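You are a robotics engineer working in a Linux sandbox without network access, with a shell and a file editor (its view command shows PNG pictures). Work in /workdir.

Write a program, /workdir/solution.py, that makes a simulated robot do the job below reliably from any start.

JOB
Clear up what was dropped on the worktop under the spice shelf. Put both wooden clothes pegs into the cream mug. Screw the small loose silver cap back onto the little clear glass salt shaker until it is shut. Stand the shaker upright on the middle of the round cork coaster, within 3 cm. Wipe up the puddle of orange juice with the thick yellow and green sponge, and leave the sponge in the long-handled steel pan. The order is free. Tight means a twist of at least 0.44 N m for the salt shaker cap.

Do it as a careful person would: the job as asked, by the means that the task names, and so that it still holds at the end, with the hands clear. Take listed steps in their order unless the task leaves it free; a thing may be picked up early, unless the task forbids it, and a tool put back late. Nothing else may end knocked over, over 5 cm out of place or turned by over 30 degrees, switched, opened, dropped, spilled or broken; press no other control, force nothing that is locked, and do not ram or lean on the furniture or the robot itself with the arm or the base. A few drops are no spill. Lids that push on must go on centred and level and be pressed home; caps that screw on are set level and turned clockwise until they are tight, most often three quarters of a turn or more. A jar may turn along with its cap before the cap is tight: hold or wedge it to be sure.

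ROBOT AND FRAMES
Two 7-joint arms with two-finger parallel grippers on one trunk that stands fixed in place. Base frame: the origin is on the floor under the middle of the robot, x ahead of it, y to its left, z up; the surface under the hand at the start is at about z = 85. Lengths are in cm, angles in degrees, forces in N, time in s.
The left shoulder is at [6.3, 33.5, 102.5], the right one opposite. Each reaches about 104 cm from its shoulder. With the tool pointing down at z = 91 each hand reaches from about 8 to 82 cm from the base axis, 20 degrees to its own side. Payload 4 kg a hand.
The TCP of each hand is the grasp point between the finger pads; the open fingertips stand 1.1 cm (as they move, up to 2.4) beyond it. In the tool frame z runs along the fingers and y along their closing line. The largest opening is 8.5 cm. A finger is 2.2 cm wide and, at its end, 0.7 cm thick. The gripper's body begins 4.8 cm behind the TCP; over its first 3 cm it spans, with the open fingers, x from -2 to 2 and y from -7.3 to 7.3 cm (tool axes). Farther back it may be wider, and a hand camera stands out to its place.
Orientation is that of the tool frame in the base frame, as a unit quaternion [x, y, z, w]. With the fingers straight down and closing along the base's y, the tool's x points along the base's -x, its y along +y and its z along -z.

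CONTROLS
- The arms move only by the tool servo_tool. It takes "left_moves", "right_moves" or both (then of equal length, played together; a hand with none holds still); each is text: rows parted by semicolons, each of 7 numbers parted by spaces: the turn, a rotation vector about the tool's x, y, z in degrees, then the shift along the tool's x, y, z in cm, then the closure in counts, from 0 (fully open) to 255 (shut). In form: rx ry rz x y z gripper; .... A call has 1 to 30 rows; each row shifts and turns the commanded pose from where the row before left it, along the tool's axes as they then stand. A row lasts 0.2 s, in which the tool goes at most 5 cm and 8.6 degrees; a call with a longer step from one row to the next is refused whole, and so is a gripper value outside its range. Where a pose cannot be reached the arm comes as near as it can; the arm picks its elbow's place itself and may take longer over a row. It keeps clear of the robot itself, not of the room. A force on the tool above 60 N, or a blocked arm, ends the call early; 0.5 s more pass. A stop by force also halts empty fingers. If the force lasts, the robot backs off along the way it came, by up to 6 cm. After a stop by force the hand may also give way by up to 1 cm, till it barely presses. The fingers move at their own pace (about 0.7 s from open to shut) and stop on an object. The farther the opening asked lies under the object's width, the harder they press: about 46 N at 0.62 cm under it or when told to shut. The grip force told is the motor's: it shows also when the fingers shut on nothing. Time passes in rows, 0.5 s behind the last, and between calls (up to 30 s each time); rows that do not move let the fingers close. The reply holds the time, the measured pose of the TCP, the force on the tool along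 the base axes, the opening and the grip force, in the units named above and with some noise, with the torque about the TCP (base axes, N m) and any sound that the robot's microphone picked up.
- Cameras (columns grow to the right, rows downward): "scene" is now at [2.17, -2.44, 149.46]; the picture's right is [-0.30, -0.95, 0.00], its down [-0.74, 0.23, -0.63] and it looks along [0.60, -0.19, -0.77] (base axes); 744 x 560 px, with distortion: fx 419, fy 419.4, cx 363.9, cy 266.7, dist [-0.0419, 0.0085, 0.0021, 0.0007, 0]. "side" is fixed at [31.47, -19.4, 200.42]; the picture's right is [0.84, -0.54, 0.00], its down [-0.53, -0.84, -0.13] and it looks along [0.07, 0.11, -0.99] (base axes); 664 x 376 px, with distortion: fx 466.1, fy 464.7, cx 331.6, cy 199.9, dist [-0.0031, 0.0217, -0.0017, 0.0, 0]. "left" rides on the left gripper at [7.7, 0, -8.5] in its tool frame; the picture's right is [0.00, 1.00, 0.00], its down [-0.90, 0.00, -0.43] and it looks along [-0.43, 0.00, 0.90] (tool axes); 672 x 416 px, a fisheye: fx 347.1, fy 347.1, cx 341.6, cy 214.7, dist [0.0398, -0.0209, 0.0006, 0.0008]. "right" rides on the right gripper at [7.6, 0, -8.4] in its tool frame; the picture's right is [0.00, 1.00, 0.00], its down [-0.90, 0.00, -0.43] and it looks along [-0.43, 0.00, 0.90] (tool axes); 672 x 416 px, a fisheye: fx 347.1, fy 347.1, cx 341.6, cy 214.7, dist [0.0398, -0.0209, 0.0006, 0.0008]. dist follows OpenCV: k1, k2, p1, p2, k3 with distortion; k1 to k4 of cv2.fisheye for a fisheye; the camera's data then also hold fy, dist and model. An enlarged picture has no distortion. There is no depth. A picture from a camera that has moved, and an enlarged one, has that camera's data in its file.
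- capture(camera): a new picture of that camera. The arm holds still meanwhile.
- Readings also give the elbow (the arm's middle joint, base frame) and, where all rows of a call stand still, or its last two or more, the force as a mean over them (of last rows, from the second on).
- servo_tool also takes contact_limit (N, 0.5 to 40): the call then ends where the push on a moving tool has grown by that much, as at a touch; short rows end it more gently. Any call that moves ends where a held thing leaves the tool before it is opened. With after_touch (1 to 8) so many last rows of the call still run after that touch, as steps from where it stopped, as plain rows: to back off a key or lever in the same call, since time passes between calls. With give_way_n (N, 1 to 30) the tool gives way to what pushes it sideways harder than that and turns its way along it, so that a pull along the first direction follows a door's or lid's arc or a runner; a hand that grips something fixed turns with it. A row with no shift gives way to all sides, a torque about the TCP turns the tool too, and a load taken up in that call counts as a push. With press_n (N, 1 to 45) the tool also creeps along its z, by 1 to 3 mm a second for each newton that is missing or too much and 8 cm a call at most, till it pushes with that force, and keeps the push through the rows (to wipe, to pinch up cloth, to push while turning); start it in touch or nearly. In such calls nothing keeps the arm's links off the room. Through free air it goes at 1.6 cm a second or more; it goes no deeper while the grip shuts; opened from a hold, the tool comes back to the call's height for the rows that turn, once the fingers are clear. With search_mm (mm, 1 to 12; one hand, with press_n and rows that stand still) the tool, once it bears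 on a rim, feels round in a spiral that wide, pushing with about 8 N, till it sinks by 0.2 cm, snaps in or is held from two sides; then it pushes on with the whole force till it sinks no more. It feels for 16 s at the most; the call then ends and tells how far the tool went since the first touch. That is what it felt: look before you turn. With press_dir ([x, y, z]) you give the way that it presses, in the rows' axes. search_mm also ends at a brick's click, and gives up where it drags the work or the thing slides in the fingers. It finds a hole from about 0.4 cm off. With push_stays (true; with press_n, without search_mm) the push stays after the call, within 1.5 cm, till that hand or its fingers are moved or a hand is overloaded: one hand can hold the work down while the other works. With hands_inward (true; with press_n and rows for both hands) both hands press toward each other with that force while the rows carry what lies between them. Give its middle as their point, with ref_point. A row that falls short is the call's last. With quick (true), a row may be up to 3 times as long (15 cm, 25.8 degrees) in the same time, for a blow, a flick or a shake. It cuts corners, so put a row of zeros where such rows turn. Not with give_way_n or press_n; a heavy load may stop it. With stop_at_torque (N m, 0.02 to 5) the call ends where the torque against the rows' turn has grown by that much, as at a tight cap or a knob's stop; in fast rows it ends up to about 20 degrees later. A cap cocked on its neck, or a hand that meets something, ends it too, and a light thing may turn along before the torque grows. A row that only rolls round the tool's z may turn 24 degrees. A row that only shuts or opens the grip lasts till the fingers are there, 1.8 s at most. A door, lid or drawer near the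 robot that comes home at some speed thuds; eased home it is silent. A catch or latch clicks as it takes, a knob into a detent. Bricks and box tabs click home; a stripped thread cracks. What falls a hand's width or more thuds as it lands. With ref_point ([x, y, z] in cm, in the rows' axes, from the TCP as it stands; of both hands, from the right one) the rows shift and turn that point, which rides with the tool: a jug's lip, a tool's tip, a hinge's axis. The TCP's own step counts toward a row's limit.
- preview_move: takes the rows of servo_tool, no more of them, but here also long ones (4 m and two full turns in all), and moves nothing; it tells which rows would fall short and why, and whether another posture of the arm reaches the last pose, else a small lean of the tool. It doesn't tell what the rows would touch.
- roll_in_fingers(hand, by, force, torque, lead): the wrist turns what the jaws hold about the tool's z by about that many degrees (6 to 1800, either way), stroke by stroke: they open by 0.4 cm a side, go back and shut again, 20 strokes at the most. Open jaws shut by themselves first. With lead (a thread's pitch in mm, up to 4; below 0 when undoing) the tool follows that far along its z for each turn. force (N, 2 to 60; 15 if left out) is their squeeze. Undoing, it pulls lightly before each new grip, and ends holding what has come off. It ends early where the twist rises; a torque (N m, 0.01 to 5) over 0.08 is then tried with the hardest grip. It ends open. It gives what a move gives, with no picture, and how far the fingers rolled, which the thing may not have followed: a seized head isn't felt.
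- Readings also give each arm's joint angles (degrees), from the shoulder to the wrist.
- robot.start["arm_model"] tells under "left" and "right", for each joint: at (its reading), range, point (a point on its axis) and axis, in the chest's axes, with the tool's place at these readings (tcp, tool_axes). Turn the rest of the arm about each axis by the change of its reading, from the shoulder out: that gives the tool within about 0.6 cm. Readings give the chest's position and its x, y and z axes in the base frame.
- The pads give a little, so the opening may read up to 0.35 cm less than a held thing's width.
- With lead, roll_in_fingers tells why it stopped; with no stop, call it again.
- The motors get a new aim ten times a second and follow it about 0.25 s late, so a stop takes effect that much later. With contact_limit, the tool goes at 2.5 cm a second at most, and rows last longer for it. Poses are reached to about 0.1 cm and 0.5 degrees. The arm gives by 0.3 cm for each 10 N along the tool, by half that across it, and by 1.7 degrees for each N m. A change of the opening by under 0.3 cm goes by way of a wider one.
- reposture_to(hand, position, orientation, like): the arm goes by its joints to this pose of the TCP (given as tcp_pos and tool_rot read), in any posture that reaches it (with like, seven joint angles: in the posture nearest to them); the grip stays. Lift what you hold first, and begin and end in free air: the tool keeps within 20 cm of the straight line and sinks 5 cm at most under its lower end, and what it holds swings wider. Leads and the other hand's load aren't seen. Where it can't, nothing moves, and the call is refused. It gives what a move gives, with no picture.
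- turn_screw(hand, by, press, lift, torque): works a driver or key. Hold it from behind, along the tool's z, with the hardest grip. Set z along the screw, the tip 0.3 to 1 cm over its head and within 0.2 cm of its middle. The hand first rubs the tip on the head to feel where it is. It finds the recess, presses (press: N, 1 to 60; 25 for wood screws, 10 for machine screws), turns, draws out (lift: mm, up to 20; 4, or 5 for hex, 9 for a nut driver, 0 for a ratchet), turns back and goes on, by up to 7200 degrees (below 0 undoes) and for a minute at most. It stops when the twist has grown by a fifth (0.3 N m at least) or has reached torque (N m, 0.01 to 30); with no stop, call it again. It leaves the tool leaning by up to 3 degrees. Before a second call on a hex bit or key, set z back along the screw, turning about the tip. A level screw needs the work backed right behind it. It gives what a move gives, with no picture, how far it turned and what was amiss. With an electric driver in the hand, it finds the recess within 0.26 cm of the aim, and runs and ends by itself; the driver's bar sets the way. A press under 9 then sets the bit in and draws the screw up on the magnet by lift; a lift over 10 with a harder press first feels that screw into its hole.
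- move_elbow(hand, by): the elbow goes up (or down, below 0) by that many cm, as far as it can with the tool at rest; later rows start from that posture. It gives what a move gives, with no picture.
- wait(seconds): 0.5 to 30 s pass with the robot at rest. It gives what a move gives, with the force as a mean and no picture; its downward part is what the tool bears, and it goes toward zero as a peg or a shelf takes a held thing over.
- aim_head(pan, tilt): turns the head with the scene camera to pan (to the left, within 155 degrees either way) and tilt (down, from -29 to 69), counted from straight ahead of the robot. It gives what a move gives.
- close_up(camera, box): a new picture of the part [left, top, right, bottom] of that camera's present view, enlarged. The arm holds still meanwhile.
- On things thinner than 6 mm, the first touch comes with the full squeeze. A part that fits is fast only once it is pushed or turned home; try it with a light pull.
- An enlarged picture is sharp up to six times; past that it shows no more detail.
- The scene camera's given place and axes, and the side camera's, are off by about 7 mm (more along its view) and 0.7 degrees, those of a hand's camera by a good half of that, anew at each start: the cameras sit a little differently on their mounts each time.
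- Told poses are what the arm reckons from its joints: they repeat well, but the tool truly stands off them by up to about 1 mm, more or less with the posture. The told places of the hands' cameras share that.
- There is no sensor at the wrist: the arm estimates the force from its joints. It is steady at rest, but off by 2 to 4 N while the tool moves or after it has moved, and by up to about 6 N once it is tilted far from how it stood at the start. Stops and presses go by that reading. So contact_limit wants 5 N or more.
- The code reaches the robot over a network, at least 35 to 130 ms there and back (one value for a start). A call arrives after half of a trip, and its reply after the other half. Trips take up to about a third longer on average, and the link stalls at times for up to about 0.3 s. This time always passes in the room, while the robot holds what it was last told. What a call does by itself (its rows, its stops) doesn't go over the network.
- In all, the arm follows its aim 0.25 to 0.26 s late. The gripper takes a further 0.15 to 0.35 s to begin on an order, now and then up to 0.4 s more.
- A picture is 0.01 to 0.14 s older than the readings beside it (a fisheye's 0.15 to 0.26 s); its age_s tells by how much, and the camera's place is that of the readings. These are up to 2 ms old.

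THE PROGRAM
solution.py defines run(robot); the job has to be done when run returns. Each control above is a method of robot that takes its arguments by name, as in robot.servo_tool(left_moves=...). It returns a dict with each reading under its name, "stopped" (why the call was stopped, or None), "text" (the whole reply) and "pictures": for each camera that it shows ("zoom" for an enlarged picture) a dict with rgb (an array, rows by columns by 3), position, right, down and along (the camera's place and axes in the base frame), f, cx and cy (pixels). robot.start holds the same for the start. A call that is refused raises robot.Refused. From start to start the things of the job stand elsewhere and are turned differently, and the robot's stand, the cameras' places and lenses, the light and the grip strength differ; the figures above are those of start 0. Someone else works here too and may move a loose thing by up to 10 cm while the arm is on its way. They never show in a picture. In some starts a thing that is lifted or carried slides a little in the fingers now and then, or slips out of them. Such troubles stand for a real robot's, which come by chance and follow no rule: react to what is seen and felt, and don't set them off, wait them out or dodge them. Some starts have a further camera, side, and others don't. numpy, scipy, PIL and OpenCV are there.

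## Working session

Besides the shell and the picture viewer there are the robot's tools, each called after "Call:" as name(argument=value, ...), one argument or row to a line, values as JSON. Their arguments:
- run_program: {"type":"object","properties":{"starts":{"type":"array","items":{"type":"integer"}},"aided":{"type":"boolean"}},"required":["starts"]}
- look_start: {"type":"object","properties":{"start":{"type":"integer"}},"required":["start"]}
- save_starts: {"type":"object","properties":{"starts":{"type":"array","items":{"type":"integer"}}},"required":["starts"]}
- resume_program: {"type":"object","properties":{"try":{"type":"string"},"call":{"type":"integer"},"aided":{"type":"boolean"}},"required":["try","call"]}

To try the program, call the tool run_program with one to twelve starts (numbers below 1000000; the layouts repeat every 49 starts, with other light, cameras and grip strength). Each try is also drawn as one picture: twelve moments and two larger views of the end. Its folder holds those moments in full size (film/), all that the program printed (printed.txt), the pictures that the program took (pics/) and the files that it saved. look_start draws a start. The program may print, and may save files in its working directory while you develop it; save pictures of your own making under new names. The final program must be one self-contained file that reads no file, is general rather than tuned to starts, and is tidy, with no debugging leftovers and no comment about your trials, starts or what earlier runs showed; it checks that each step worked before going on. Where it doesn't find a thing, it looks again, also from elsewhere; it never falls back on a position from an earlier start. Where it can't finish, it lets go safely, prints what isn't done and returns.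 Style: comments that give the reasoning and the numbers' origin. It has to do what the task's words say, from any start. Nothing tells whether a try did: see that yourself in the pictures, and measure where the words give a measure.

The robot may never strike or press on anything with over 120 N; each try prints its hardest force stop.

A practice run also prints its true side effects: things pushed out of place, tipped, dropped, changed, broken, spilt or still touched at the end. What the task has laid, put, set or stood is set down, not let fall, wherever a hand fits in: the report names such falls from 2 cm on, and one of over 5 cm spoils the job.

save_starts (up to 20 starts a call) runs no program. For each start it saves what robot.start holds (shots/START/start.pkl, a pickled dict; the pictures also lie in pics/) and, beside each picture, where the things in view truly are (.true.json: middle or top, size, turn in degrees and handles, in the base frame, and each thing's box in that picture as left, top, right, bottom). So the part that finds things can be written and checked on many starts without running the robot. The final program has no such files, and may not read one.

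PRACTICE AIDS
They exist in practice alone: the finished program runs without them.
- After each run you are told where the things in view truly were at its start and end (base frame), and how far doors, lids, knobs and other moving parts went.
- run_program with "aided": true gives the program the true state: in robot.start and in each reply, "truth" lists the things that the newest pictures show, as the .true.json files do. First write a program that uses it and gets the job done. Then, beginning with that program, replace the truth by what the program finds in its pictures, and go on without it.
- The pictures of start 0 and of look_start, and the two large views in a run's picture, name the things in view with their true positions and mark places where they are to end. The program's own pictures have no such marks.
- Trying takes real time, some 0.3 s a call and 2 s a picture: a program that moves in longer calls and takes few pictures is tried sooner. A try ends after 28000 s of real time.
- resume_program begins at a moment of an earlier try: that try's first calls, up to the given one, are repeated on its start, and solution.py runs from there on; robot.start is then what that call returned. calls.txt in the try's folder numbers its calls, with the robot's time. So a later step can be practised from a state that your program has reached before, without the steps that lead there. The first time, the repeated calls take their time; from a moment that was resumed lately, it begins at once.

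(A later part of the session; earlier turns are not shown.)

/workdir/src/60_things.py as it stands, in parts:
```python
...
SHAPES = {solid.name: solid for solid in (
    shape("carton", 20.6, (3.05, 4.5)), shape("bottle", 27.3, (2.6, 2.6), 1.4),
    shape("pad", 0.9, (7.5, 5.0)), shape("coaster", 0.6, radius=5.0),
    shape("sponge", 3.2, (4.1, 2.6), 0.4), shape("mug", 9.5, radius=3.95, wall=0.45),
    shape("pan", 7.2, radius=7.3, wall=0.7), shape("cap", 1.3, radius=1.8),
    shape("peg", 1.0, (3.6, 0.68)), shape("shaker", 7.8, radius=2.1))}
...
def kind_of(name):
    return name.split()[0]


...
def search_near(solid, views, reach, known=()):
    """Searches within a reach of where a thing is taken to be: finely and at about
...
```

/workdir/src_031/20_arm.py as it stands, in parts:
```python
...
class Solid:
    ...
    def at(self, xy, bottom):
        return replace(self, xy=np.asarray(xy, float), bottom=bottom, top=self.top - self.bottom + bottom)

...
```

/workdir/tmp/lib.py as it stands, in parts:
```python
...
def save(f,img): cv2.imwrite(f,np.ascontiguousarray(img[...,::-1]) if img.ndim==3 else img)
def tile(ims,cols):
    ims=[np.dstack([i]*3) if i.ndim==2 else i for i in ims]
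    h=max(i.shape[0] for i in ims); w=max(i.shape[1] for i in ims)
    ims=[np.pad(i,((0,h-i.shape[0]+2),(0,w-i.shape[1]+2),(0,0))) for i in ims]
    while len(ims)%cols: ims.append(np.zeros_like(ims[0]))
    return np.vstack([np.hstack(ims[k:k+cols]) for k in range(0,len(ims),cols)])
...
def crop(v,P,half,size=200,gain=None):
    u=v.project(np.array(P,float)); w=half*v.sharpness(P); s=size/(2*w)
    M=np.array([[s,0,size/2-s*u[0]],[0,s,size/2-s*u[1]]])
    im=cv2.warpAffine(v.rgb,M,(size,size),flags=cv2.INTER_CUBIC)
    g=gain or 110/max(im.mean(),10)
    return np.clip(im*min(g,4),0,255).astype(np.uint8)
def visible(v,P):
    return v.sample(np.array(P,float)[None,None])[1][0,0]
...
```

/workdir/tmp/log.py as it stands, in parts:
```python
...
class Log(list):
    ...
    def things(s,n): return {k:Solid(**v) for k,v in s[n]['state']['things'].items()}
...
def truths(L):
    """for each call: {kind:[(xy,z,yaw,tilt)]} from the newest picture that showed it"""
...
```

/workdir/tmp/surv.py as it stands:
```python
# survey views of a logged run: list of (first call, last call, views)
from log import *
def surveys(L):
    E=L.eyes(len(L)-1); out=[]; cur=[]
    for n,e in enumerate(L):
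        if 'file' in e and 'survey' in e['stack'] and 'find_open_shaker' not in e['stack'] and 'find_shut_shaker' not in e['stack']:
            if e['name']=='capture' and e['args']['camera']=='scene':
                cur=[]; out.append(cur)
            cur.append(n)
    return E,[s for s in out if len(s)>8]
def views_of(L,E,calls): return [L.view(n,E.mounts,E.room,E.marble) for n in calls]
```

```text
truly, at the end (base frame, cm): clothes peg middle [69.3, 13.8, 89.1], turned 44.0 degrees; mug middle [66.4, 13.6, 89.7], turned 159.0 degrees; clothes peg middle [68.4, 12.3, 88.4], turned 7.0 degrees; salt shaker middle [39.2, -19.2, 89.5], turned -88.0 degrees; coaster top [39.2, -19.1, 85.6], turned 49.0 degrees; sponge middle [63.8, -41.2, 87.1]; milk pan middle [70.9, -44.1, 89.9], turned -21.0 degrees; salt shaker cap middle [39.2, -19.2, 93.1], turned -60.0 degrees; coaster middle [39.2, -19.1, 85.3], turned 49.0 degrees; tap spout middle [75.0, 56.3, 112.2], turned to 0.0 degrees (shut 0.0, open 60.0); scouring pad middle [42.0, 14.6, 85.5], turned -2.0 degrees; spice jar middle [74.7, -30.0, 137.2], turned -50.0 degrees; spice jar middle [73.7, -21.0, 137.2], turned -90.0 degrees; sink unit cupboard drawer middle [52.4, -24.2, 72.8], slid to 0.0 (shut 0.0, open 47.5); jar lid middle [74.7, -30.0, 141.4], turned -50.0 degrees; lid middle [82.5, -22.4, 105.1], turned -90.0 degrees
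truly, parts that move: clothes peg leg turns from 0 (shut) to 11 (open) degrees: -0 at the start, -0 to -0 on the way, -0 at the end; tap spout turns from 0 (shut) to 60 (open) degrees: 0 at the start, 0 to 0 on the way, 0 at the end; sink unit cupboard drawer slides from 0 (shut) to 475 (open) mm: 0 at the start, 0 to 0 on the way, 0 at the end; clothes peg leg turns from 0 (shut) to 11 (open) degrees: -0 at the start, -0 to -0 on the way, -0 at the end; clothes peg leg turns from 0 (shut) to 11 (open) degrees: -0 at the start, -0 to -0 on the way, -0 at the end; clothes peg leg turns from 0 (shut) to 11 (open) degrees: -0 at the start, -0 to -0 on the way, -0 at the end; clothes peg leg turns from 0 (shut) to 11 (open) degrees: -0 at the start, -0 to -0 on the way, -0 at the end; clothes peg leg turns from 0 (shut) to 11 (open) degrees: -0 at the start, -0 to -0 on the way, -0 at the end
[53] 65 s: put the peg 1 into the mug.
[74] 118 s: put the peg 2 into the mug.
[97] 160 s: wipe up the juice and leave the sponge in the pan.
[134] 234 s: screw the cap onto the shaker.
[212] 406 s: stand the shaker on the coaster.
[268] All done.

start 25: the program ran to its end; ended at 594 s after 383 calls; force stops 0; side effects: none; picture: runs/035_start25/film.png
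truly, at the start (base frame, cm): clothes peg middle [59.8, 0.2, 85.5], turned 62.0 degrees; mug middle [80.2, 22.8, 89.7], turned -26.0 degrees; clothes peg middle [49.7, -29.2, 85.5], turned 178.0 degrees; salt shaker middle [61.9, -14.5, 88.9], turned -106.0 degrees; coaster top [47.6, -37.6, 85.6], turned -175.0 degrees; sponge middle [43.7, -3.6, 86.6]; milk pan middle [75.0, -44.3, 89.9], turned -71.0 degrees; salt shaker cap middle [45.8, 5.0, 85.7], turned -90.0 degrees; clothes peg leg middle [49.0, -29.8, 85.5], turned to -0.0 degrees (shut 0.0, open 11.0); scouring pad middle [43.8, 18.0, 85.5], turned -2.0 degrees; coaster middle [47.6, -37.6, 85.3], turned -175.0 degrees; clothes peg leg middle [59.6, 1.1, 85.5], turned to -0.0 degrees (shut 0.0, open 11.0)
truly, at the end (base frame, cm): clothes peg middle [80.4, 24.3, 89.3], turned 34.0 degrees; mug middle [80.2, 22.8, 89.7], turned -26.0 degrees; clothes peg middle [78.0, 24.1, 88.8], turned 42.0 degrees; salt shaker middle [47.6, -37.6, 89.5], turned -127.0 degrees; coaster top [47.6, -37.6, 85.6], turned -175.0 degrees; sponge middle [72.8, -37.1, 87.1]; milk pan middle [75.0, -44.3, 89.9], turned -71.0 degrees; salt shaker cap middle [47.6, -37.6, 93.1], turned -9.0 degrees; coaster middle [47.6, -37.6, 85.3], turned -175.0 degrees; scouring pad middle [43.8, 18.0, 85.5], turned -2.0 degrees; tap spout middle [85.0, 56.3, 112.2], turned to 0.0 degrees (shut 0.0, open 60.0)
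truly, parts that move: clothes peg leg turns from 0 (shut) to 11 (open) degrees: -0 at the start, -0 to -0 on the way, -0 at the end; clothes peg leg turns from 0 (shut) to 11 (open) degrees: -0 at the start, -0 to -0 on the way, -0 at the end; clothes peg leg turns from 0 (shut) to 11 (open) degrees: -0 at the start, -0 to -0 on the way, -0 at the end; tap spout turns from 0 (shut) to 60 (open) degrees: 0 at the start, 0 to 0 on the way, 0 at the end; sink unit cupboard drawer slides from 0 (shut) to 475 (open) mm: 0 at the start, 0 to 0 on the way, 0 at the end; clothes peg leg turns from 0 (shut) to 11 (open) degrees: -0 at the start, -0 to -0 on the way, -0 at the end; clothes peg leg turns from 0 (shut) to 11 (open) degrees: -0 at the start, -0 to -0 on the way, -0 at the end; clothes peg leg turns from 0 (shut) to 11 (open) degrees: -0 at the start, -0 to -0 on the way, -0 at the end
[53] 68 s: put the peg 1 into the mug.
[75] 122 s: put the peg 2 into the mug.
[98] 170 s: wipe up the juice and leave the sponge in the pan.
[137] 243 s: screw the cap onto the shaker.
[211] 389 s: stand the shaker on the coaster.
[221] Trouble: the shaker has slid in the left hand, and needs a new grip.
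[328] 522 s: stand the shaker on the coaster.
[384] All done.

start 26: the program ran to its end; ended at 918 s after 543 calls; force stops 0; side effects: none; picture: runs/035_start26/film.png
truly, at the start (base frame, cm): clothes peg middle [47.7, 5.5, 85.5], turned -105.0 degrees; mug middle [53.8, 17.6, 89.7], turned -159.0 degrees; clothes peg middle [57.6, -18.6, 85.5], turned -91.0 degrees; salt shaker middle [57.6, -9.2, 88.9], turned -154.0 degrees; coaster top [40.8, -27.1, 85.6], turned -160.0 degrees; sponge middle [35.4, -12.1, 86.6]; milk pan middle [72.8, -43.3, 89.9], turned -129.0 degrees; coaster middle [40.8, -27.1, 85.3], turned -160.0 degrees; salt shaker cap middle [39.0, 7.7, 85.7], turned -90.0 degrees; scouring pad middle [37.0, 20.7, 85.5], turned -2.0 degrees; clothes peg leg middle [48.1, 4.7, 85.5], turned to -0.0 degrees (shut 0.0, open 11.0); clothes peg leg middle [58.2, -19.3, 85.5], turned to -0.0 degrees (shut 0.0, open 11.0); spice jar middle [68.7, -16.0, 137.2], turned -90.0 degrees; spice jar middle [69.7, -25.0, 137.2], turned -50.0 degrees; jar lid middle [68.7, -16.0, 141.4], turned -90.0 degrees; jar lid middle [69.7, -25.0, 141.4], turned -50.0 degrees
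truly, at the end (base frame, cm): clothes peg middle [55.7, 18.0, 87.9], turned 34.0 degrees; mug middle [53.9, 17.6, 89.7], turned -159.0 degrees; clothes peg middle [55.4, 18.4, 89.0], turned 36.0 degrees; salt shaker middle [40.7, -27.2, 89.5], turned -151.0 degrees; coaster top [40.8, -27.1, 85.6], turned -160.0 degrees; sponge middle [77.7, -37.5, 87.1]; milk pan middle [72.8, -43.3, 89.9], turned -129.0 degrees; salt shaker cap middle [40.7, -27.2, 93.1], turned -57.0 degrees; coaster middle [40.8, -27.1, 85.3], turned -160.0 degrees; tap spout middle [70.0, 61.3, 112.2], turned to 0.0 degrees (shut 0.0, open 60.0); clothes peg leg middle [55.6, 19.3, 89.4], turned to -0.0 degrees (shut 0.0, open 11.0); scouring pad middle [37.0, 20.7, 85.5], turned -2.0 degrees; clothes peg leg middle [55.9, 18.9, 88.3], turned to -0.0 degrees (shut 0.0, open 11.0); spice jar middle [69.7, -25.0, 137.2], turned -50.0 degrees; tea tin middle [71.7, -39.0, 139.6], turned -82.0 degrees; jar lid middle [69.7, -25.0, 141.4], turned -50.0 degrees
truly, parts that move: clothes peg leg turns from 0 (shut) to 11 (open) degrees: -0 at the start, -0 to -0 on the way, -0 at the end; clothes peg leg turns from 0 (shut) to 11 (open) degrees: -0 at the start, -0 to -0 on the way, -0 at the end; tap spout turns from 0 (shut) to 60 (open) degrees: 0 at the start, 0 to 0 on the way, 0 at the end; clothes peg leg turns from 0 (shut) to 11 (open) degrees: -0 at the start, -0 to -0 on the way, -0 at the end; tap lever turns from 0 (shut) to 40 (open) degrees: 0 at the start, 0 to 0 on the way, 0 at the end; sink unit cupboard drawer slides from 0 (shut) to 475 (open) mm: 0 at the start, 0 to 0 on the way, 0 at the end; clothes peg leg turns from 0 (shut) to 11 (open) degrees: -0 at the start, -0 to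 -0 on the way, -0 at the end; clothes peg leg turns from 0 (shut) to 11 (open) degrees: -0 at the start, -0 to -0 on the way, -0 at the end
[53] 73 s: put the peg 1 into the mug.
[87] 134 s: put the peg 2 into the mug.
[109] 183 s: wipe up the juice and leave the sponge in the pan.
[148] 270 s: screw the cap onto the shaker.
[184] Trouble: the left hand finds no way to the shaker any more.
[235] 430 s: screw the cap onto the shaker.
[254] Trouble: the left hand finds no way to the shaker any more.
[390] 654 s: screw the cap onto the shaker.
[451] 807 s: stand the shaker on the coaster.
[544] All done.

start 27: the program ran to its end; ended at 510 s after 284 calls; force stops 0; side effects: none; picture: runs/035_start27/film.png
truly, at the start (base frame, cm): clothes peg middle [70.8, 8.6, 85.5], turned 86.0 degrees; mug middle [65.1, 22.5, 89.7], turned -167.0 degrees; clothes peg middle [54.1, 2.4, 85.5], turned 77.0 degrees; salt shaker middle [37.0, 6.6, 88.9], turned 77.0 degrees; coaster top [39.1, -25.4, 85.6], turned 77.0 degrees; sponge middle [32.5, -10.1, 86.6]; milk pan middle [65.1, -30.4, 89.9], turned -11.0 degrees; coaster middle [39.1, -25.4, 85.3], turned 77.0 degrees; salt shaker cap middle [39.0, 12.5, 85.7], turned -90.0 degrees; scouring pad middle [37.0, 25.5, 85.5], turned -2.0 degrees; spice jar middle [68.7, -16.0, 137.2], turned -90.0 degrees; spice bottle middle [69.7, 18.0, 139.0], turned -92.0 degrees; spice bottle middle [70.9, 10.5, 139.0], turned -83.0 degrees; spice bottle middle [69.7, 3.0, 139.0], turned -74.0 degrees; clothes peg leg middle [53.7, 3.3, 85.5], turned to -0.0 degrees (shut 0.0, open 11.0); jar lid middle [68.7, -16.0, 141.4], turned -90.0 degrees
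truly, at the end (base frame, cm): clothes peg middle [66.4, 23.7, 89.2], turned 71.0 degrees; mug middle [65.1, 22.5, 89.7], turned -167.0 degrees; clothes peg middle [68.0, 23.7, 89.1], turned 56.0 degrees; salt shaker middle [39.6, -25.6, 89.5], turned 13.0 degrees; coaster top [39.1, -25.4, 85.6], turned 77.0 degrees; sponge middle [57.5, -28.8, 87.1]; milk pan middle [65.1, -30.4, 89.9], turned -11.0 degrees; salt shaker cap middle [39.6, -25.6, 93.1], turned 128.0 degrees; coaster middle [39.1, -25.4, 85.3], turned 77.0 degrees; scouring pad middle [37.0, 25.5, 85.5], turned -2.0 degrees; tap spout middle [70.0, 61.3, 112.2], turned to 0.0 degrees (shut 0.0, open 60.0); clothes peg leg middle [66.2, 24.5, 89.6], turned to -0.0 degrees (shut 0.0, open 11.0); clothes peg leg middle [67.7, 24.3, 89.8], turned to -0.0 degrees (shut 0.0, open 11.0); spice jar middle [69.7, -25.0, 137.2], turned -50.0 degrees; spice bottle middle [69.7, 33.0, 139.0], turned -110.0 degrees; jar lid middle [69.7, -25.0, 141.4], turned -50.0 degrees
truly, parts that move: clothes peg leg turns from 0 (shut) to 11 (open) degrees: -0 at the start, -0 to -0 on the way, -0 at the end; tap spout turns from 0 (shut) to 60 (open) degrees: 0 at the start, 0 to 0 on the way, 0 at the end; tap lever turns from 0 (shut) to 40 (open) degrees: 0 at the start, 0 to 0 on the way, 0 at the end; sink unit cupboard drawer slides from 0 (shut) to 475 (open) mm: 0 at the start, 0 to 0 on the way, 0 at the end; clothes peg leg turns from 0 (shut) to 11 (open) degrees: -0 at the start, -0 to -0 on the way, -0 at the end; clothes peg leg turns from 0 (shut) to 11 (open) degrees: -0 at the start, -0 to -0 on the way, -0 at the end; clothes peg leg turns from 0 (shut) to 11 (open) degrees: -0 at the start, -0 to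 -0 on the way, -0 at the end; clothes peg leg turns from 0 (shut) to 11 (open) degrees: -0 at the start, -0 to -0 on the way, -0 at the end
[56] 65 s: put the peg 1 into the mug.
[78] 121 s: put the peg 2 into the mug.
[117] 204 s: wipe up the juice and leave the sponge in the pan.
[153] 279 s: screw the cap onto the shaker.
[228] 439 s: stand the shaker on the coaster.
[285] All done.

start 13: the program ran to its end; ended at 529 s after 261 calls; force stops 0; side effects: none; picture: runs/035_start13/film.png
truly, at the start (base frame, cm): clothes peg middle [64.4, -10.4, 85.5], turned -35.0 degrees; mug middle [64.3, 28.0, 89.7], turned -65.0 degrees; clothes peg middle [34.9, -18.6, 85.5], turned 140.0 degrees; salt shaker middle [31.7, 5.0, 88.9], turned -122.0 degrees; coaster top [40.9, -47.8, 85.6], turned 176.0 degrees; sponge middle [41.5, -5.6, 86.6]; milk pan middle [63.0, -31.8, 89.9], turned -98.0 degrees; salt shaker cap middle [39.0, 6.3, 85.7], turned -90.0 degrees; scouring pad middle [37.0, 19.3, 85.5], turned -2.0 degrees; clothes peg leg middle [34.0, -18.7, 85.5], turned to -0.0 degrees (shut 0.0, open 11.0); spice jar middle [68.7, -16.0, 137.2], turned -90.0 degrees; spice jar middle [69.7, -25.0, 137.2], turned -50.0 degrees; lid middle [77.5, 15.0, 111.7], turned -90.0 degrees; spice bottle middle [69.7, 3.0, 139.0], turned -74.0 degrees; jar lid middle [68.7, -16.0, 141.4], turned -90.0 degrees; spice bottle middle [69.7, 18.0, 139.0], turned -92.0 degrees
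truly, at the end (base frame, cm): clothes peg middle [63.5, 29.6, 89.3], turned -171.0 degrees; mug middle [64.3, 28.0, 89.7], turned -65.0 degrees; clothes peg middle [63.6, 29.4, 88.0], turned 20.0 degrees; salt shaker middle [40.9, -47.5, 89.5], turned 21.0 degrees; coaster top [40.9, -47.8, 85.6], turned 176.0 degrees; sponge middle [64.2, -24.4, 87.1]; milk pan middle [63.0, -31.8, 89.9], turned -98.0 degrees; salt shaker cap middle [40.9, -47.5, 93.1], turned -91.0 degrees; coaster middle [40.9, -47.8, 85.3], turned 176.0 degrees; tap spout middle [70.0, 61.3, 112.2], turned to 0.0 degrees (shut 0.0, open 60.0); clothes peg leg middle [63.0, 28.9, 88.8], turned to -0.0 degrees (shut 0.0, open 11.0); clothes peg leg middle [64.0, 30.2, 88.4], turned to -0.0 degrees (shut 0.0, open 11.0); scouring pad middle [37.0, 19.3, 85.5], turned -2.0 degrees; spice jar middle [69.7, -25.0, 137.2], turned -50.0 degrees; tea tin middle [71.7, -39.0, 139.6], turned -82.0 degrees; jar lid middle [69.7, -25.0, 141.4], turned -50.0 degrees
truly, parts that move: clothes peg leg turns from 0 (shut) to 11 (open) degrees: -0 at the start, -0 to 11 on the way, -0 at the end; tap spout turns from 0 (shut) to 60 (open) degrees: 0 at the start, 0 to 0 on the way, 0 at the end; tap lever turns from 0 (shut) to 40 (open) degrees: 0 at the start, 0 to 0 on the way, 0 at the end; clothes peg leg turns from 0 (shut) to 11 (open) degrees: -0 at the start, -0 to -0 on the way, -0 at the end; sink unit cupboard drawer slides from 0 (shut) to 475 (open) mm: 0 at the start, 0 to 0 on the way, 0 at the end; clothes peg leg turns from 0 (shut) to 11 (open) degrees: -0 at the start, -0 to -0 on the way, -0 at the end; clothes peg leg turns from 0 (shut) to 11 (open) degrees: -0 at the start, -0 to -0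 on the way, -0 at the end; clothes peg leg turns from 0 (shut) to 11 (open) degrees: -0 at the start, -0 to -0 on the way, -0 at the end
[47] 76 s: put the peg 1 into the mug.
[70] 136 s: put the peg 2 into the mug.
[92] 194 s: wipe up the juice and leave the sponge in the pan.
[127] 278 s: screw the cap onto the shaker.
[203] 449 s: stand the shaker on the coaster.
[262] All done.

start 14: the program ran to its end; ended at 591 s after 367 calls; force stops 0; side effects: none; picture: runs/035_start14/film.png
truly, at the start (base frame, cm): clothes peg middle [46.1, -4.2, 85.5], turned -43.0 degrees; mug middle [58.1, 19.4, 89.7], turned -61.0 degrees; clothes peg middle [38.0, -3.8, 85.5], turned -98.0 degrees; salt shaker middle [28.6, -0.5, 88.9], turned -7.0 degrees; coaster top [38.5, -46.6, 85.6], turned 23.0 degrees; sponge middle [31.8, -16.7, 86.6]; milk pan middle [56.6, -29.5, 89.9], turned 96.0 degrees; salt shaker cap middle [34.2, 5.0, 85.7], turned -90.0 degrees; scouring pad middle [32.2, 18.0, 85.5], turned -2.0 degrees; clothes peg leg middle [38.5, -4.6, 85.5], turned to -0.0 degrees (shut 0.0, open 11.0); clothes peg leg middle [47.0, -4.2, 85.5], turned to -0.0 degrees (shut 0.0, open 11.0); spice jar middle [68.7, -21.0, 137.2], turned -90.0 degrees; spice jar middle [69.7, -30.0, 137.2], turned -50.0 degrees; jar lid middle [68.7, -21.0, 141.4], turned -90.0 degrees; jar lid middle [69.7, -30.0, 141.4], turned -50.0 degrees; coaster middle [38.5, -46.6, 85.3], turned 23.0 degrees
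truly, at the end (base frame, cm): clothes peg middle [56.7, 20.8, 88.9], turned 18.0 degrees; mug middle [58.1, 19.4, 89.7], turned -61.0 degrees; clothes peg middle [58.1, 20.9, 88.9], turned 4.0 degrees; salt shaker middle [38.5, -46.2, 89.5], turned 10.0 degrees; coaster top [38.5, -46.6, 85.6], turned 23.0 degrees; sponge middle [57.0, -36.9, 87.1]; milk pan middle [56.6, -29.5, 89.9], turned 96.0 degrees; salt shaker cap middle [38.5, -46.2, 93.1], turned 170.0 degrees; coaster middle [38.5, -46.6, 85.3], turned 23.0 degrees; tap spout middle [70.0, 56.3, 112.2], turned to 0.0 degrees (shut 0.0, open 60.0); clothes peg leg middle [57.0, 21.5, 89.4], turned to -0.0 degrees (shut 0.0, open 11.0); clothes peg leg middle [58.5, 21.6, 89.5], turned to -0.0 degrees (shut 0.0, open 11.0); lid middle [72.7, -19.0, 105.1], turned -90.0 degrees; spice jar middle [69.7, -30.0, 137.2], turned -50.0 degrees; scouring pad middle [32.2, 18.0, 85.5], turned -2.0 degrees; spice jar middle [68.7, -21.0, 137.2], turned -90.0 degrees
truly, parts that move: clothes peg leg turns from 0 (shut) to 11 (open) degrees: -0 at the start, -0 to -0 on the way, -0 at the end; clothes peg leg turns from 0 (shut) to 11 (open) degrees: -0 at the start, -0 to -0 on the way, -0 at the end; tap spout turns from 0 (shut) to 60 (open) degrees: 0 at the start, 0 to 0 on the way, 0 at the end; tap lever turns from 0 (shut) to 40 (open) degrees: 0 at the start, 0 to 0 on the way, 0 at the end; sink unit cupboard drawer slides from 0 (shut) to 475 (open) mm: 0 at the start, 0 to 0 on the way, 0 at the end; clothes peg leg turns from 0 (shut) to 11 (open) degrees: -0 at the start, -0 to -0 on the way, -0 at the end; clothes peg leg turns from 0 (shut) to 11 (open) degrees: -0 at the start, -0 to -0 on the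 way, -0 at the end; clothes peg leg turns from 0 (shut) to 11 (open) degrees: -0 at the start, -0 to -0 on the way, -0 at the end
[74] 82 s: put the peg 1 into the mug.
[81] Trouble: the peg 1 is not in the right hand.
[154] 176 s: put the peg 2 into the mug.
[176] 228 s: wipe up the juice and leave the sponge in the pan.
[212] 305 s: screw the cap onto the shaker.
[289] 470 s: stand the shaker on the coaster.
[312] 508 s: put the peg 1 into the mug.
[368] All done.

start 17: the program ran to its end; ended at 471 s after 322 calls; force stops 0; side effects: none; picture: runs/035_start17/film.png
truly, at the start (base frame, cm): clothes peg middle [40.3, 12.7, 85.5], turned 56.0 degrees; mug middle [60.4, 27.9, 89.7], turned 150.0 degrees; clothes peg middle [51.8, 5.9, 85.5], turned -103.0 degrees; salt shaker middle [34.7, -5.9, 88.9], turned 114.0 degrees; coaster top [32.2, -45.3, 85.6], turned -90.0 degrees; sponge middle [44.6, -5.8, 86.6]; milk pan middle [60.9, -36.7, 89.9], turned -2.0 degrees; clothes peg leg middle [40.2, 13.6, 85.5], turned to -0.0 degrees (shut 0.0, open 11.0); salt shaker cap middle [32.3, 10.0, 85.7], turned -90.0 degrees; clothes peg leg middle [52.2, 5.1, 85.5], turned to -0.0 degrees (shut 0.0, open 11.0); scouring pad middle [30.3, 23.0, 85.5], turned -2.0 degrees; lid middle [77.5, 15.0, 111.7], turned -90.0 degrees; spice bottle middle [69.7, 18.0, 139.0], turned -92.0 degrees; spice bottle middle [70.9, 10.5, 139.0], turned -83.0 degrees; spice bottle middle [69.7, 3.0, 139.0], turned -74.0 degrees; spice bottle middle [70.9, 25.5, 139.0], turned -101.0 degrees
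truly, at the end (base frame, cm): clothes peg middle [63.5, 27.6, 89.2], turned 33.0 degrees; mug middle [60.4, 27.9, 89.7], turned 150.0 degrees; clothes peg middle [61.7, 28.3, 89.3], turned 35.0 degrees; salt shaker middle [32.3, -45.3, 89.5], turned 122.0 degrees; coaster top [32.2, -45.3, 85.6], turned -90.0 degrees; sponge middle [53.3, -36.3, 87.1]; milk pan middle [60.9, -36.7, 89.9], turned -2.0 degrees; salt shaker cap middle [32.3, -45.3, 93.1], turned -17.0 degrees; coaster middle [32.2, -45.3, 85.3], turned -90.0 degrees; clothes peg leg middle [62.2, 29.0, 89.7], turned to -0.0 degrees (shut 0.0, open 11.0); tap spout middle [70.0, 61.3, 112.2], turned to 0.0 degrees (shut 0.0, open 60.0); clothes peg leg middle [63.3, 28.3, 89.9], turned to -0.0 degrees (shut 0.0, open 11.0); scouring pad middle [30.3, 23.0, 85.5], turned -2.0 degrees; lid middle [70.8, -14.0, 105.1], turned -90.0 degrees; spice jar middle [69.7, -25.0, 137.2], turned -50.0 degrees; spice bottle middle [69.7, 33.0, 139.0], turned -110.0 degrees
truly, parts that move: clothes peg leg turns from 0 (shut) to 11 (open) degrees: -0 at the start, -0 to -0 on the way, -0 at the end; clothes peg leg turns from 0 (shut) to 11 (open) degrees: -0 at the start, -0 to -0 on the way, -0 at the end; tap spout turns from 0 (shut) to 60 (open) degrees: 0 at the start, 0 to 0 on the way, 0 at the end; clothes peg leg turns from 0 (shut) to 11 (open) degrees: -0 at the start, -0 to -0 on the way, -0 at the end; tap lever turns from 0 (shut) to 40 (open) degrees: 0 at the start, 0 to 0 on the way, 0 at the end; sink unit cupboard drawer slides from 0 (shut) to 475 (open) mm: 0 at the start, 0 to 0 on the way, 0 at the end; clothes peg leg turns from 0 (shut) to 11 (open) degrees: -0 at the start, -0 to -0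 on the way, -0 at the end; clothes peg leg turns from 0 (shut) to 11 (open) degrees: -0 at the start, -0 to -0 on the way, -0 at the end
[58] 68 s: put the peg 1 into the mug.
[88] 122 s: put the peg 2 into the mug.
[132] 182 s: wipe up the juice and leave the sponge in the pan.
[188] 261 s: screw the cap onto the shaker.
[268] 407 s: stand the shaker on the coaster.
[323] All done.

start 18: the program ran to its end; ended at 1189 s after 857 calls; force stops 0; side effects: none; picture: runs/035_start18/film.png
truly, at the start (base frame, cm): clothes peg middle [48.7, -4.0, 85.5], turned 55.0 degrees; mug middle [62.0, 16.6, 89.7], turned 67.0 degrees; clothes peg middle [32.5, -13.3, 85.5], turned -80.0 degrees; salt shaker middle [31.4, -3.9, 88.9], turned -29.0 degrees; coaster top [29.3, -53.9, 85.6], turned 63.0 degrees; sponge middle [29.0, -31.7, 86.6]; milk pan middle [65.0, -45.8, 89.9], turned -162.0 degrees; salt shaker cap middle [39.0, 1.3, 85.7], turned -90.0 degrees; clothes peg leg middle [48.6, -3.1, 85.5], turned to -0.0 degrees (shut 0.0, open 11.0); scouring pad middle [37.0, 14.3, 85.5], turned -2.0 degrees; spice bottle middle [69.7, -2.0, 139.0], turned -74.0 degrees; clothes peg leg middle [33.2, -13.9, 85.5], turned to -0.0 degrees (shut 0.0, open 11.0); spice bottle middle [70.9, 5.5, 139.0], turned -83.0 degrees; spice bottle middle [69.7, 13.0, 139.0], turned -92.0 degrees; spice bottle middle [70.9, -9.5, 139.0], turned -65.0 degrees; sunflower oil bottle middle [77.5, 10.0, 98.6], turned -90.0 degrees
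truly, at the end (base frame, cm): clothes peg middle [62.0, 15.6, 89.4], turned 51.0 degrees; mug middle [62.0, 16.6, 89.7], turned 67.0 degrees; clothes peg middle [63.1, 15.8, 89.3], turned 32.0 degrees; salt shaker middle [29.6, -54.0, 89.5], turned -9.0 degrees; coaster top [29.3, -53.9, 85.6], turned 63.0 degrees; sponge middle [72.9, -43.9, 87.1]; milk pan middle [65.2, -45.7, 89.9], turned -163.0 degrees; salt shaker cap middle [29.6, -54.0, 93.1], turned -95.0 degrees; tap spout middle [70.0, 56.3, 112.2], turned to 0.0 degrees (shut 0.0, open 60.0); coaster middle [29.3, -53.9, 85.3], turned 63.0 degrees; clothes peg leg middle [61.8, 16.3, 90.0], turned to -0.0 degrees (shut 0.0, open 11.0); lid middle [77.5, -22.7, 105.1], turned -90.0 degrees; spice jar middle [68.7, -21.0, 137.2], turned -90.0 degrees; scouring pad middle [37.0, 14.3, 85.5], turned -2.0 degrees; clothes peg leg middle [63.0, 16.4, 90.0], turned to -0.0 degrees (shut 0.0, open 11.0); spice bottle middle [69.7, 28.0, 139.0], turned -110.0 degrees
truly, parts that move: clothes peg leg turns from 0 (shut) to 11 (open) degrees: -0 at the start, -0 to -0 on the way, -0 at the end; clothes peg leg turns from 0 (shut) to 11 (open) degrees: -0 at the start, -0 to -0 on the way, -0 at the end; tap spout turns from 0 (shut) to 60 (open) degrees: 0 at the start, 0 to 0 on the way, 0 at the end; clothes peg leg turns from 0 (shut) to 11 (open) degrees: -0 at the start, -0 to -0 on the way, -0 at the end; tap lever turns from 0 (shut) to 40 (open) degrees: 0 at the start, 0 to 0 on the way, 0 at the end; sink unit cupboard drawer slides from 0 (shut) to 475 (open) mm: 0 at the start, 0 to 0 on the way, 0 at the end; clothes peg leg turns from 0 (shut) to 11 (open) degrees: -0 at the start, -0 to -0 on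 the way, -0 at the end; clothes peg leg turns from 0 (shut) to 11 (open) degrees: -0 at the start, -0 to -0 on the way, -0 at the end
[47] 76 s: put the peg 1 into the mug.
[70] 133 s: put the peg 2 into the mug.
[94] 192 s: wipe up the juice and leave the sponge in the pan.
[128] 265 s: screw the cap onto the shaker.
[198] 426 s: stand the shaker on the coaster.
[325] 579 s: stand the shaker on the coaster.
[325] Trouble: the shaker has not been found.
[432] 702 s: stand the shaker on the coaster.
[432] Trouble: the shaker has not been found.
[538] 823 s: stand the shaker on the coaster.
[538] Trouble: the shaker has not been found.
[645] 947 s: stand the shaker on the coaster.
[645] Trouble: the shaker has not been found.
[751] 1066 s: stand the shaker on the coaster.
[751] Trouble: the shaker has not been found.
[858] Not done: stand the shaker on the coaster.

start 19: the program ran to its end; ended at 556 s after 310 calls; force stops 0; side effects: none; picture: runs/035_start19/film.png
truly, at the start (base frame, cm): clothes peg middle [58.0, 17.0, 85.5], turned -125.0 degrees; mug middle [69.8, 24.1, 89.7], turned -145.0 degrees; clothes peg middle [31.8, -10.4, 85.5], turned 178.0 degrees; salt shaker middle [41.8, -5.3, 88.9], turned -65.0 degrees; coaster top [36.0, -33.2, 85.6], turned -9.0 degrees; sponge middle [43.2, -17.7, 86.6]; milk pan middle [70.3, -37.6, 89.9], turned 2.0 degrees; salt shaker cap middle [39.6, 5.0, 85.7], turned -90.0 degrees; scouring pad middle [37.6, 18.0, 85.5], turned -2.0 degrees; coaster middle [36.0, -33.2, 85.3], turned -9.0 degrees; clothes peg leg middle [31.1, -11.0, 85.5], turned to -0.0 degrees (shut 0.0, open 11.0); clothes peg leg middle [58.1, 16.1, 85.5], turned to -0.0 degrees (shut 0.0, open 11.0);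 spice jar middle [73.7, -21.0, 137.2], turned -90.0 degrees; spice jar middle [74.7, -30.0, 137.2], turned -50.0 degrees; lid middle [78.1, -19.0, 105.1], turned -90.0 degrees; jar lid middle [73.7, -21.0, 141.4], turned -90.0 degrees
truly, at the end (base frame, cm): clothes peg middle [71.9, 24.5, 88.8], turned 45.0 degrees; mug middle [69.8, 24.1, 89.7], turned -145.0 degrees; clothes peg middle [71.4, 25.0, 87.9], turned 48.0 degrees; salt shaker middle [36.1, -33.1, 89.5], turned -78.0 degrees; coaster top [36.0, -33.2, 85.6], turned -9.0 degrees; sponge middle [62.6, -37.8, 87.1]; milk pan middle [70.3, -37.6, 89.9], turned 2.0 degrees; salt shaker cap middle [36.1, -33.1, 93.1], turned -69.0 degrees; coaster middle [36.0, -33.2, 85.3], turned -9.0 degrees; tap spout middle [75.0, 56.3, 112.2], turned to 0.0 degrees (shut 0.0, open 60.0); scouring pad middle [37.6, 18.0, 85.5], turned -2.0 degrees; clothes peg leg middle [71.8, 25.1, 89.5], turned to -0.0 degrees (shut 0.0, open 11.0); clothes peg leg middle [71.4, 25.9, 88.2], turned to -0.0 degrees (shut 0.0, open 11.0); lid middle [78.1, -19.0, 105.1], turned -90.0 degrees; spice jar middle [74.7, -30.0, 137.2], turned -50.0 degrees; spice jar middle [73.7, -21.0, 137.2], turned -90.0 degrees
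truly, parts that move: clothes peg leg turns from 0 (shut) to 11 (open) degrees: -0 at the start, -0 to -0 on the way, -0 at the end; clothes peg leg turns from 0 (shut) to 11 (open) degrees: -0 at the start, -0 to -0 on the way, -0 at the end; tap spout turns from 0 (shut) to 60 (open) degrees: 0 at the start, 0 to 0 on the way, 0 at the end; sink unit cupboard drawer slides from 0 (shut) to 475 (open) mm: 0 at the start, 0 to 0 on the way, 0 at the end; clothes peg leg turns from 0 (shut) to 11 (open) degrees: -0 at the start, -0 to -0 on the way, -0 at the end; clothes peg leg turns from 0 (shut) to 11 (open) degrees: -0 at the start, -0 to -0 on the way, -0 at the end; clothes peg leg turns from 0 (shut) to 11 (open) degrees: -0 at the start, -0 to -0 on the way, -0 at the end; clothes peg leg turns from 0 (shut) to 11 (open) degrees: -0 at the start, -0 to -0 on the way, -0 at the end
[46] 67 s: put the peg 1 into the mug.
[54] Trouble: the peg 1 is not in the left hand.
[98] 151 s: put the peg 2 into the mug.
[122] 205 s: wipe up the juice and leave the sponge in the pan.
[159] 277 s: screw the cap onto the shaker.
[233] 435 s: stand the shaker on the coaster.
[253] 466 s: put the peg 1 into the mug.
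[311] All done.
```

```bash
cd /workdir/tmp; export OMP_NUM_THREADS=1; cat > t23.py <<'E'
from surv import *
# which things each survey found, against the truth
for run in sys.argv[1:]:
    L=Log(run); TT=truths(L); last=None
    ends=[n for n in range(1,len(L)) if 'survey' in L[n-1]['stack'] and L[n-1]['state'] and ('survey' not in L[n]['stack'] or (L[n]['name']=='capture' and L[n]['args']['camera']=='scene' and L[n]['stack'][2]=='survey' and 'file' in L[n] and n>15))]
    print(run)
    for n in range(1,len(L)):
        st=L[n]['state']
        if not st: continue
        new_survey=L[n]['name']=='capture' and L[n]['args']['camera']=='scene' and 'survey' in L[n]['stack']
        over='survey' in L[n-1]['stack'] and 'survey' not in L[n]['stack']
        if new_survey or over:
            T=L.things(n); o=[]
            for k,s in T.items():
                t=TT[n].get(kind_of(k)); e=min(np.linalg.norm(x[0]-s.xy) for x in t) if t else -1
                o.append(k+('(%.1f)'%e if e>0.3 else ''))
            print('  ',n,'survey starts' if new_survey else 'survey over',' '.join(o), 'juice',st['juice'])
E
python3 t23.py 035_start18 035_start25 035_start26 035_start15 035_start14 035_start17
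```

```text
035_start18
   6 survey starts  juice 0
   47 survey over carton bottle pad coaster sponge mug pan(0.5) cap peg 1 peg 2 shaker juice 1142
   221 survey starts carton bottle pad coaster mug(0.3) pan sponge(0.5) shaker juice 0
   256 survey starts carton bottle pad coaster sponge(1.1) mug pan(0.6) juice 0
   292 survey starts carton bottle pad coaster sponge(1.1) mug pan(0.6) juice 0
   327 survey starts carton bottle pad coaster sponge(1.1) mug pan(0.6) juice 0
   363 survey starts carton bottle pad coaster sponge(1.1) mug pan(0.6) juice 0
   398 survey starts carton bottle pad coaster sponge(1.1) mug pan(0.7) juice 0
   434 survey starts carton bottle pad coaster sponge(1.1) mug pan(0.6) juice 0
   469 survey starts carton bottle pad coaster sponge(1.1) mug pan(0.6) juice 0
   505 survey starts carton bottle pad coaster sponge(1.1) mug pan(0.6) juice 0
   540 survey starts carton bottle pad coaster sponge(1.1) mug pan(0.6) juice 0
   576 survey starts carton bottle pad coaster sponge(1.1) mug pan(0.6) juice 0
   611 survey starts carton bottle pad coaster sponge(1.1) mug pan(0.6) juice 0
   647 survey starts carton bottle pad coaster sponge(1.1) mug pan(0.7) juice 0
   682 survey starts carton bottle pad coaster sponge(1.1) mug pan(0.7) juice 0
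   718 survey starts carton bottle pad coaster sponge(1.1) mug pan(0.7) juice 0
   753 survey starts carton bottle pad coaster sponge(1.1) mug pan(0.6) juice 0
   789 survey starts carton bottle pad coaster sponge(1.1) mug pan(0.7) juice 0
   824 survey starts carton bottle pad coaster sponge(1.1) mug pan(0.6) juice 0
035_start25
   6 survey starts  juice 0
   53 survey over carton bottle pad coaster sponge mug pan(0.4) cap peg 1 peg 2 shaker juice 1142
   224 survey starts carton bottle pad coaster mug pan(0.4) sponge juice 0
   259 survey starts carton bottle pad coaster sponge(0.8) mug pan(0.3) juice 0
   294 survey starts carton bottle pad coaster sponge(0.6) mug pan(0.3) juice 0
   328 survey over carton bottle pad coaster sponge(0.8) mug pan(0.3) shaker juice 0
   350 survey starts carton bottle pad coaster sponge(0.8) mug pan(0.3) shaker juice 0
035_start26
   6 survey starts  juice 0
   53 survey over carton bottle pad coaster sponge mug pan(0.3) cap peg 1 peg 2 shaker juice 868
   196 survey starts carton bottle pad coaster mug pan(0.3) sponge shaker cap juice 0
   235 survey over carton bottle pad coaster sponge(0.9) mug pan(0.4) cap shaker juice 0
   266 survey starts carton bottle pad coaster sponge(0.9) mug pan(0.4) shaker cap juice 0
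   308 survey starts carton bottle pad coaster sponge(0.9) mug cap shaker juice 0
   350 survey starts carton bottle pad coaster sponge(0.9) mug cap shaker juice 0
   390 survey over carton bottle pad coaster sponge(0.9) mug pan(0.4) cap shaker juice 0
   474 survey starts carton bottle pad coaster sponge(0.9) mug pan(0.4) shaker juice 0
   510 survey starts carton bottle pad coaster sponge(0.8) mug shaker juice 0
035_start15
   6 survey starts  juice 0
   52 survey over carton bottle pad coaster sponge mug pan(0.4) cap peg 1 peg 2 shaker juice 1147
   66 survey starts carton bottle pad coaster sponge mug pan(0.4) cap peg 1(7.6) peg 2 shaker juice 1147
   107 survey over carton bottle pad coaster sponge mug pan(0.4) cap peg 1 peg 2 shaker juice 1150
   192 survey starts carton bottle pad coaster mug pan(0.4) peg 1 shaker sponge cap juice 0
   232 survey over carton bottle pad coaster sponge(0.6) mug pan(0.4) cap peg 1 shaker juice 0
   348 survey starts carton bottle pad coaster sponge(0.6) mug pan(0.4) shaker juice 0
035_start14
   7 survey starts  juice 0
   74 survey over carton bottle pad coaster sponge mug pan cap peg 1 peg 2 shaker(35.0) juice 1142
   85 survey starts carton bottle pad coaster sponge mug pan cap peg 1(7.9) peg 2 shaker(35.0) juice 1142
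   154 survey over carton bottle pad coaster sponge mug pan cap peg 1 peg 2 shaker juice 1141
   335 survey starts carton bottle pad coaster mug pan(0.3) sponge shaker juice 0
035_start17
   5 survey starts  juice 0
   58 survey over carton bottle pad coaster sponge mug pan cap peg 1 peg 2 shaker juice 1144
   290 survey starts carton bottle pad coaster mug pan sponge shaker juice 0
```

View /workdir/runs/035_start18/film.png

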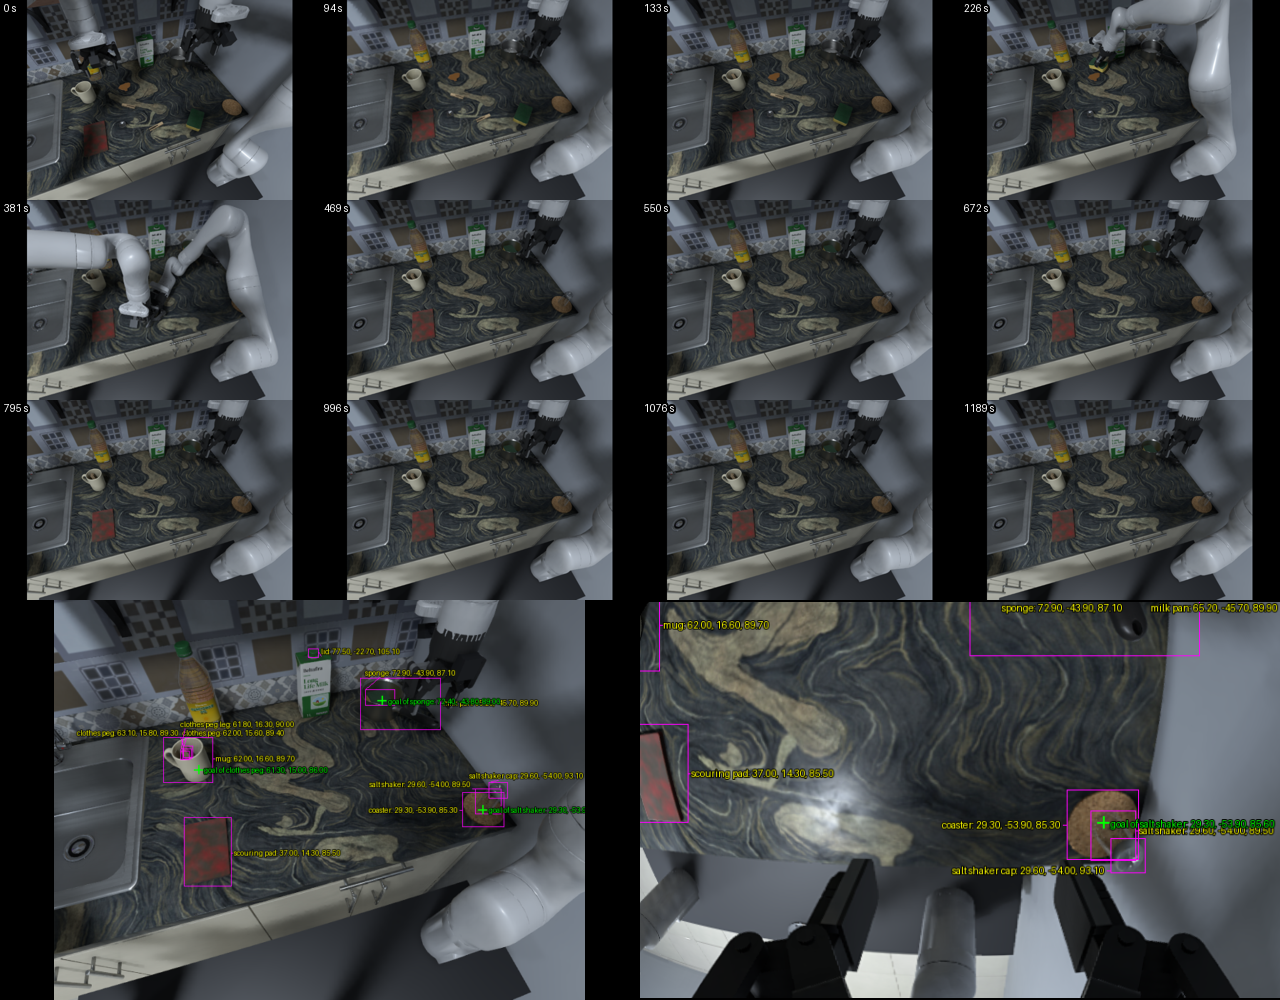

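```bash
cd /workdir/tmp; export OMP_NUM_THREADS=1; cat > t24.py <<'E'
from surv import *
ims=[]
for run,k in (('035_start18',1),('035_start25',1),('035_start10',-1),('035_start27',-1)):
    L=Log(run); E,S=surveys(L); TT=truths(L); s=S[k]; V=views_of(L,E,s); t=TT[s[-1]]['cap'][0]; P=np.r_[t[0],t[1]+0.6]
    row=[crop(v,P,5,130) for v in V[1:] if visible(v,P)]
    cap=SHAPES['cap'].at(t[0],t[1]-0.65)
    print(run,P,'%.2f'%search_near(cap,V[1:],0.8)[0],[ '%s%.2f'%(v.camera[0],search_near(cap,[v],0.8)[0]) for v in V[1:] if visible(v,P)])
    ims+= (row+[np.zeros((130,130,3),np.uint8)]*10)[:10]
save('a.png',tile(ims,10))
E
python3 t24.py
```

```text
035_start18 [ 29.6 -54.   93.7] 0.15 ['s0.29', 'r0.22']
035_start25 [ 61.7 -14.5  93.1] 0.42 ['s0.37', 's0.38', 's0.37', 's0.40', 's0.42', 'r0.70', 'r0.85', 'r0.70', 'r0.72', 'r0.48', 'l0.50', 'l0.50']
035_start10 [ 47.2 -50.6  93.7] 0.41 ['s0.50', 's0.54', 's0.63', 'r0.36', 'r0.43', 'r0.27', 'r0.40']
035_start27 [ 39.6 -25.6  93.7] 0.67 ['s0.40', 's0.40', 'r0.85', 'r1.07', 'r0.81', 'r0.72', 'l0.77', 'l0.66']
```

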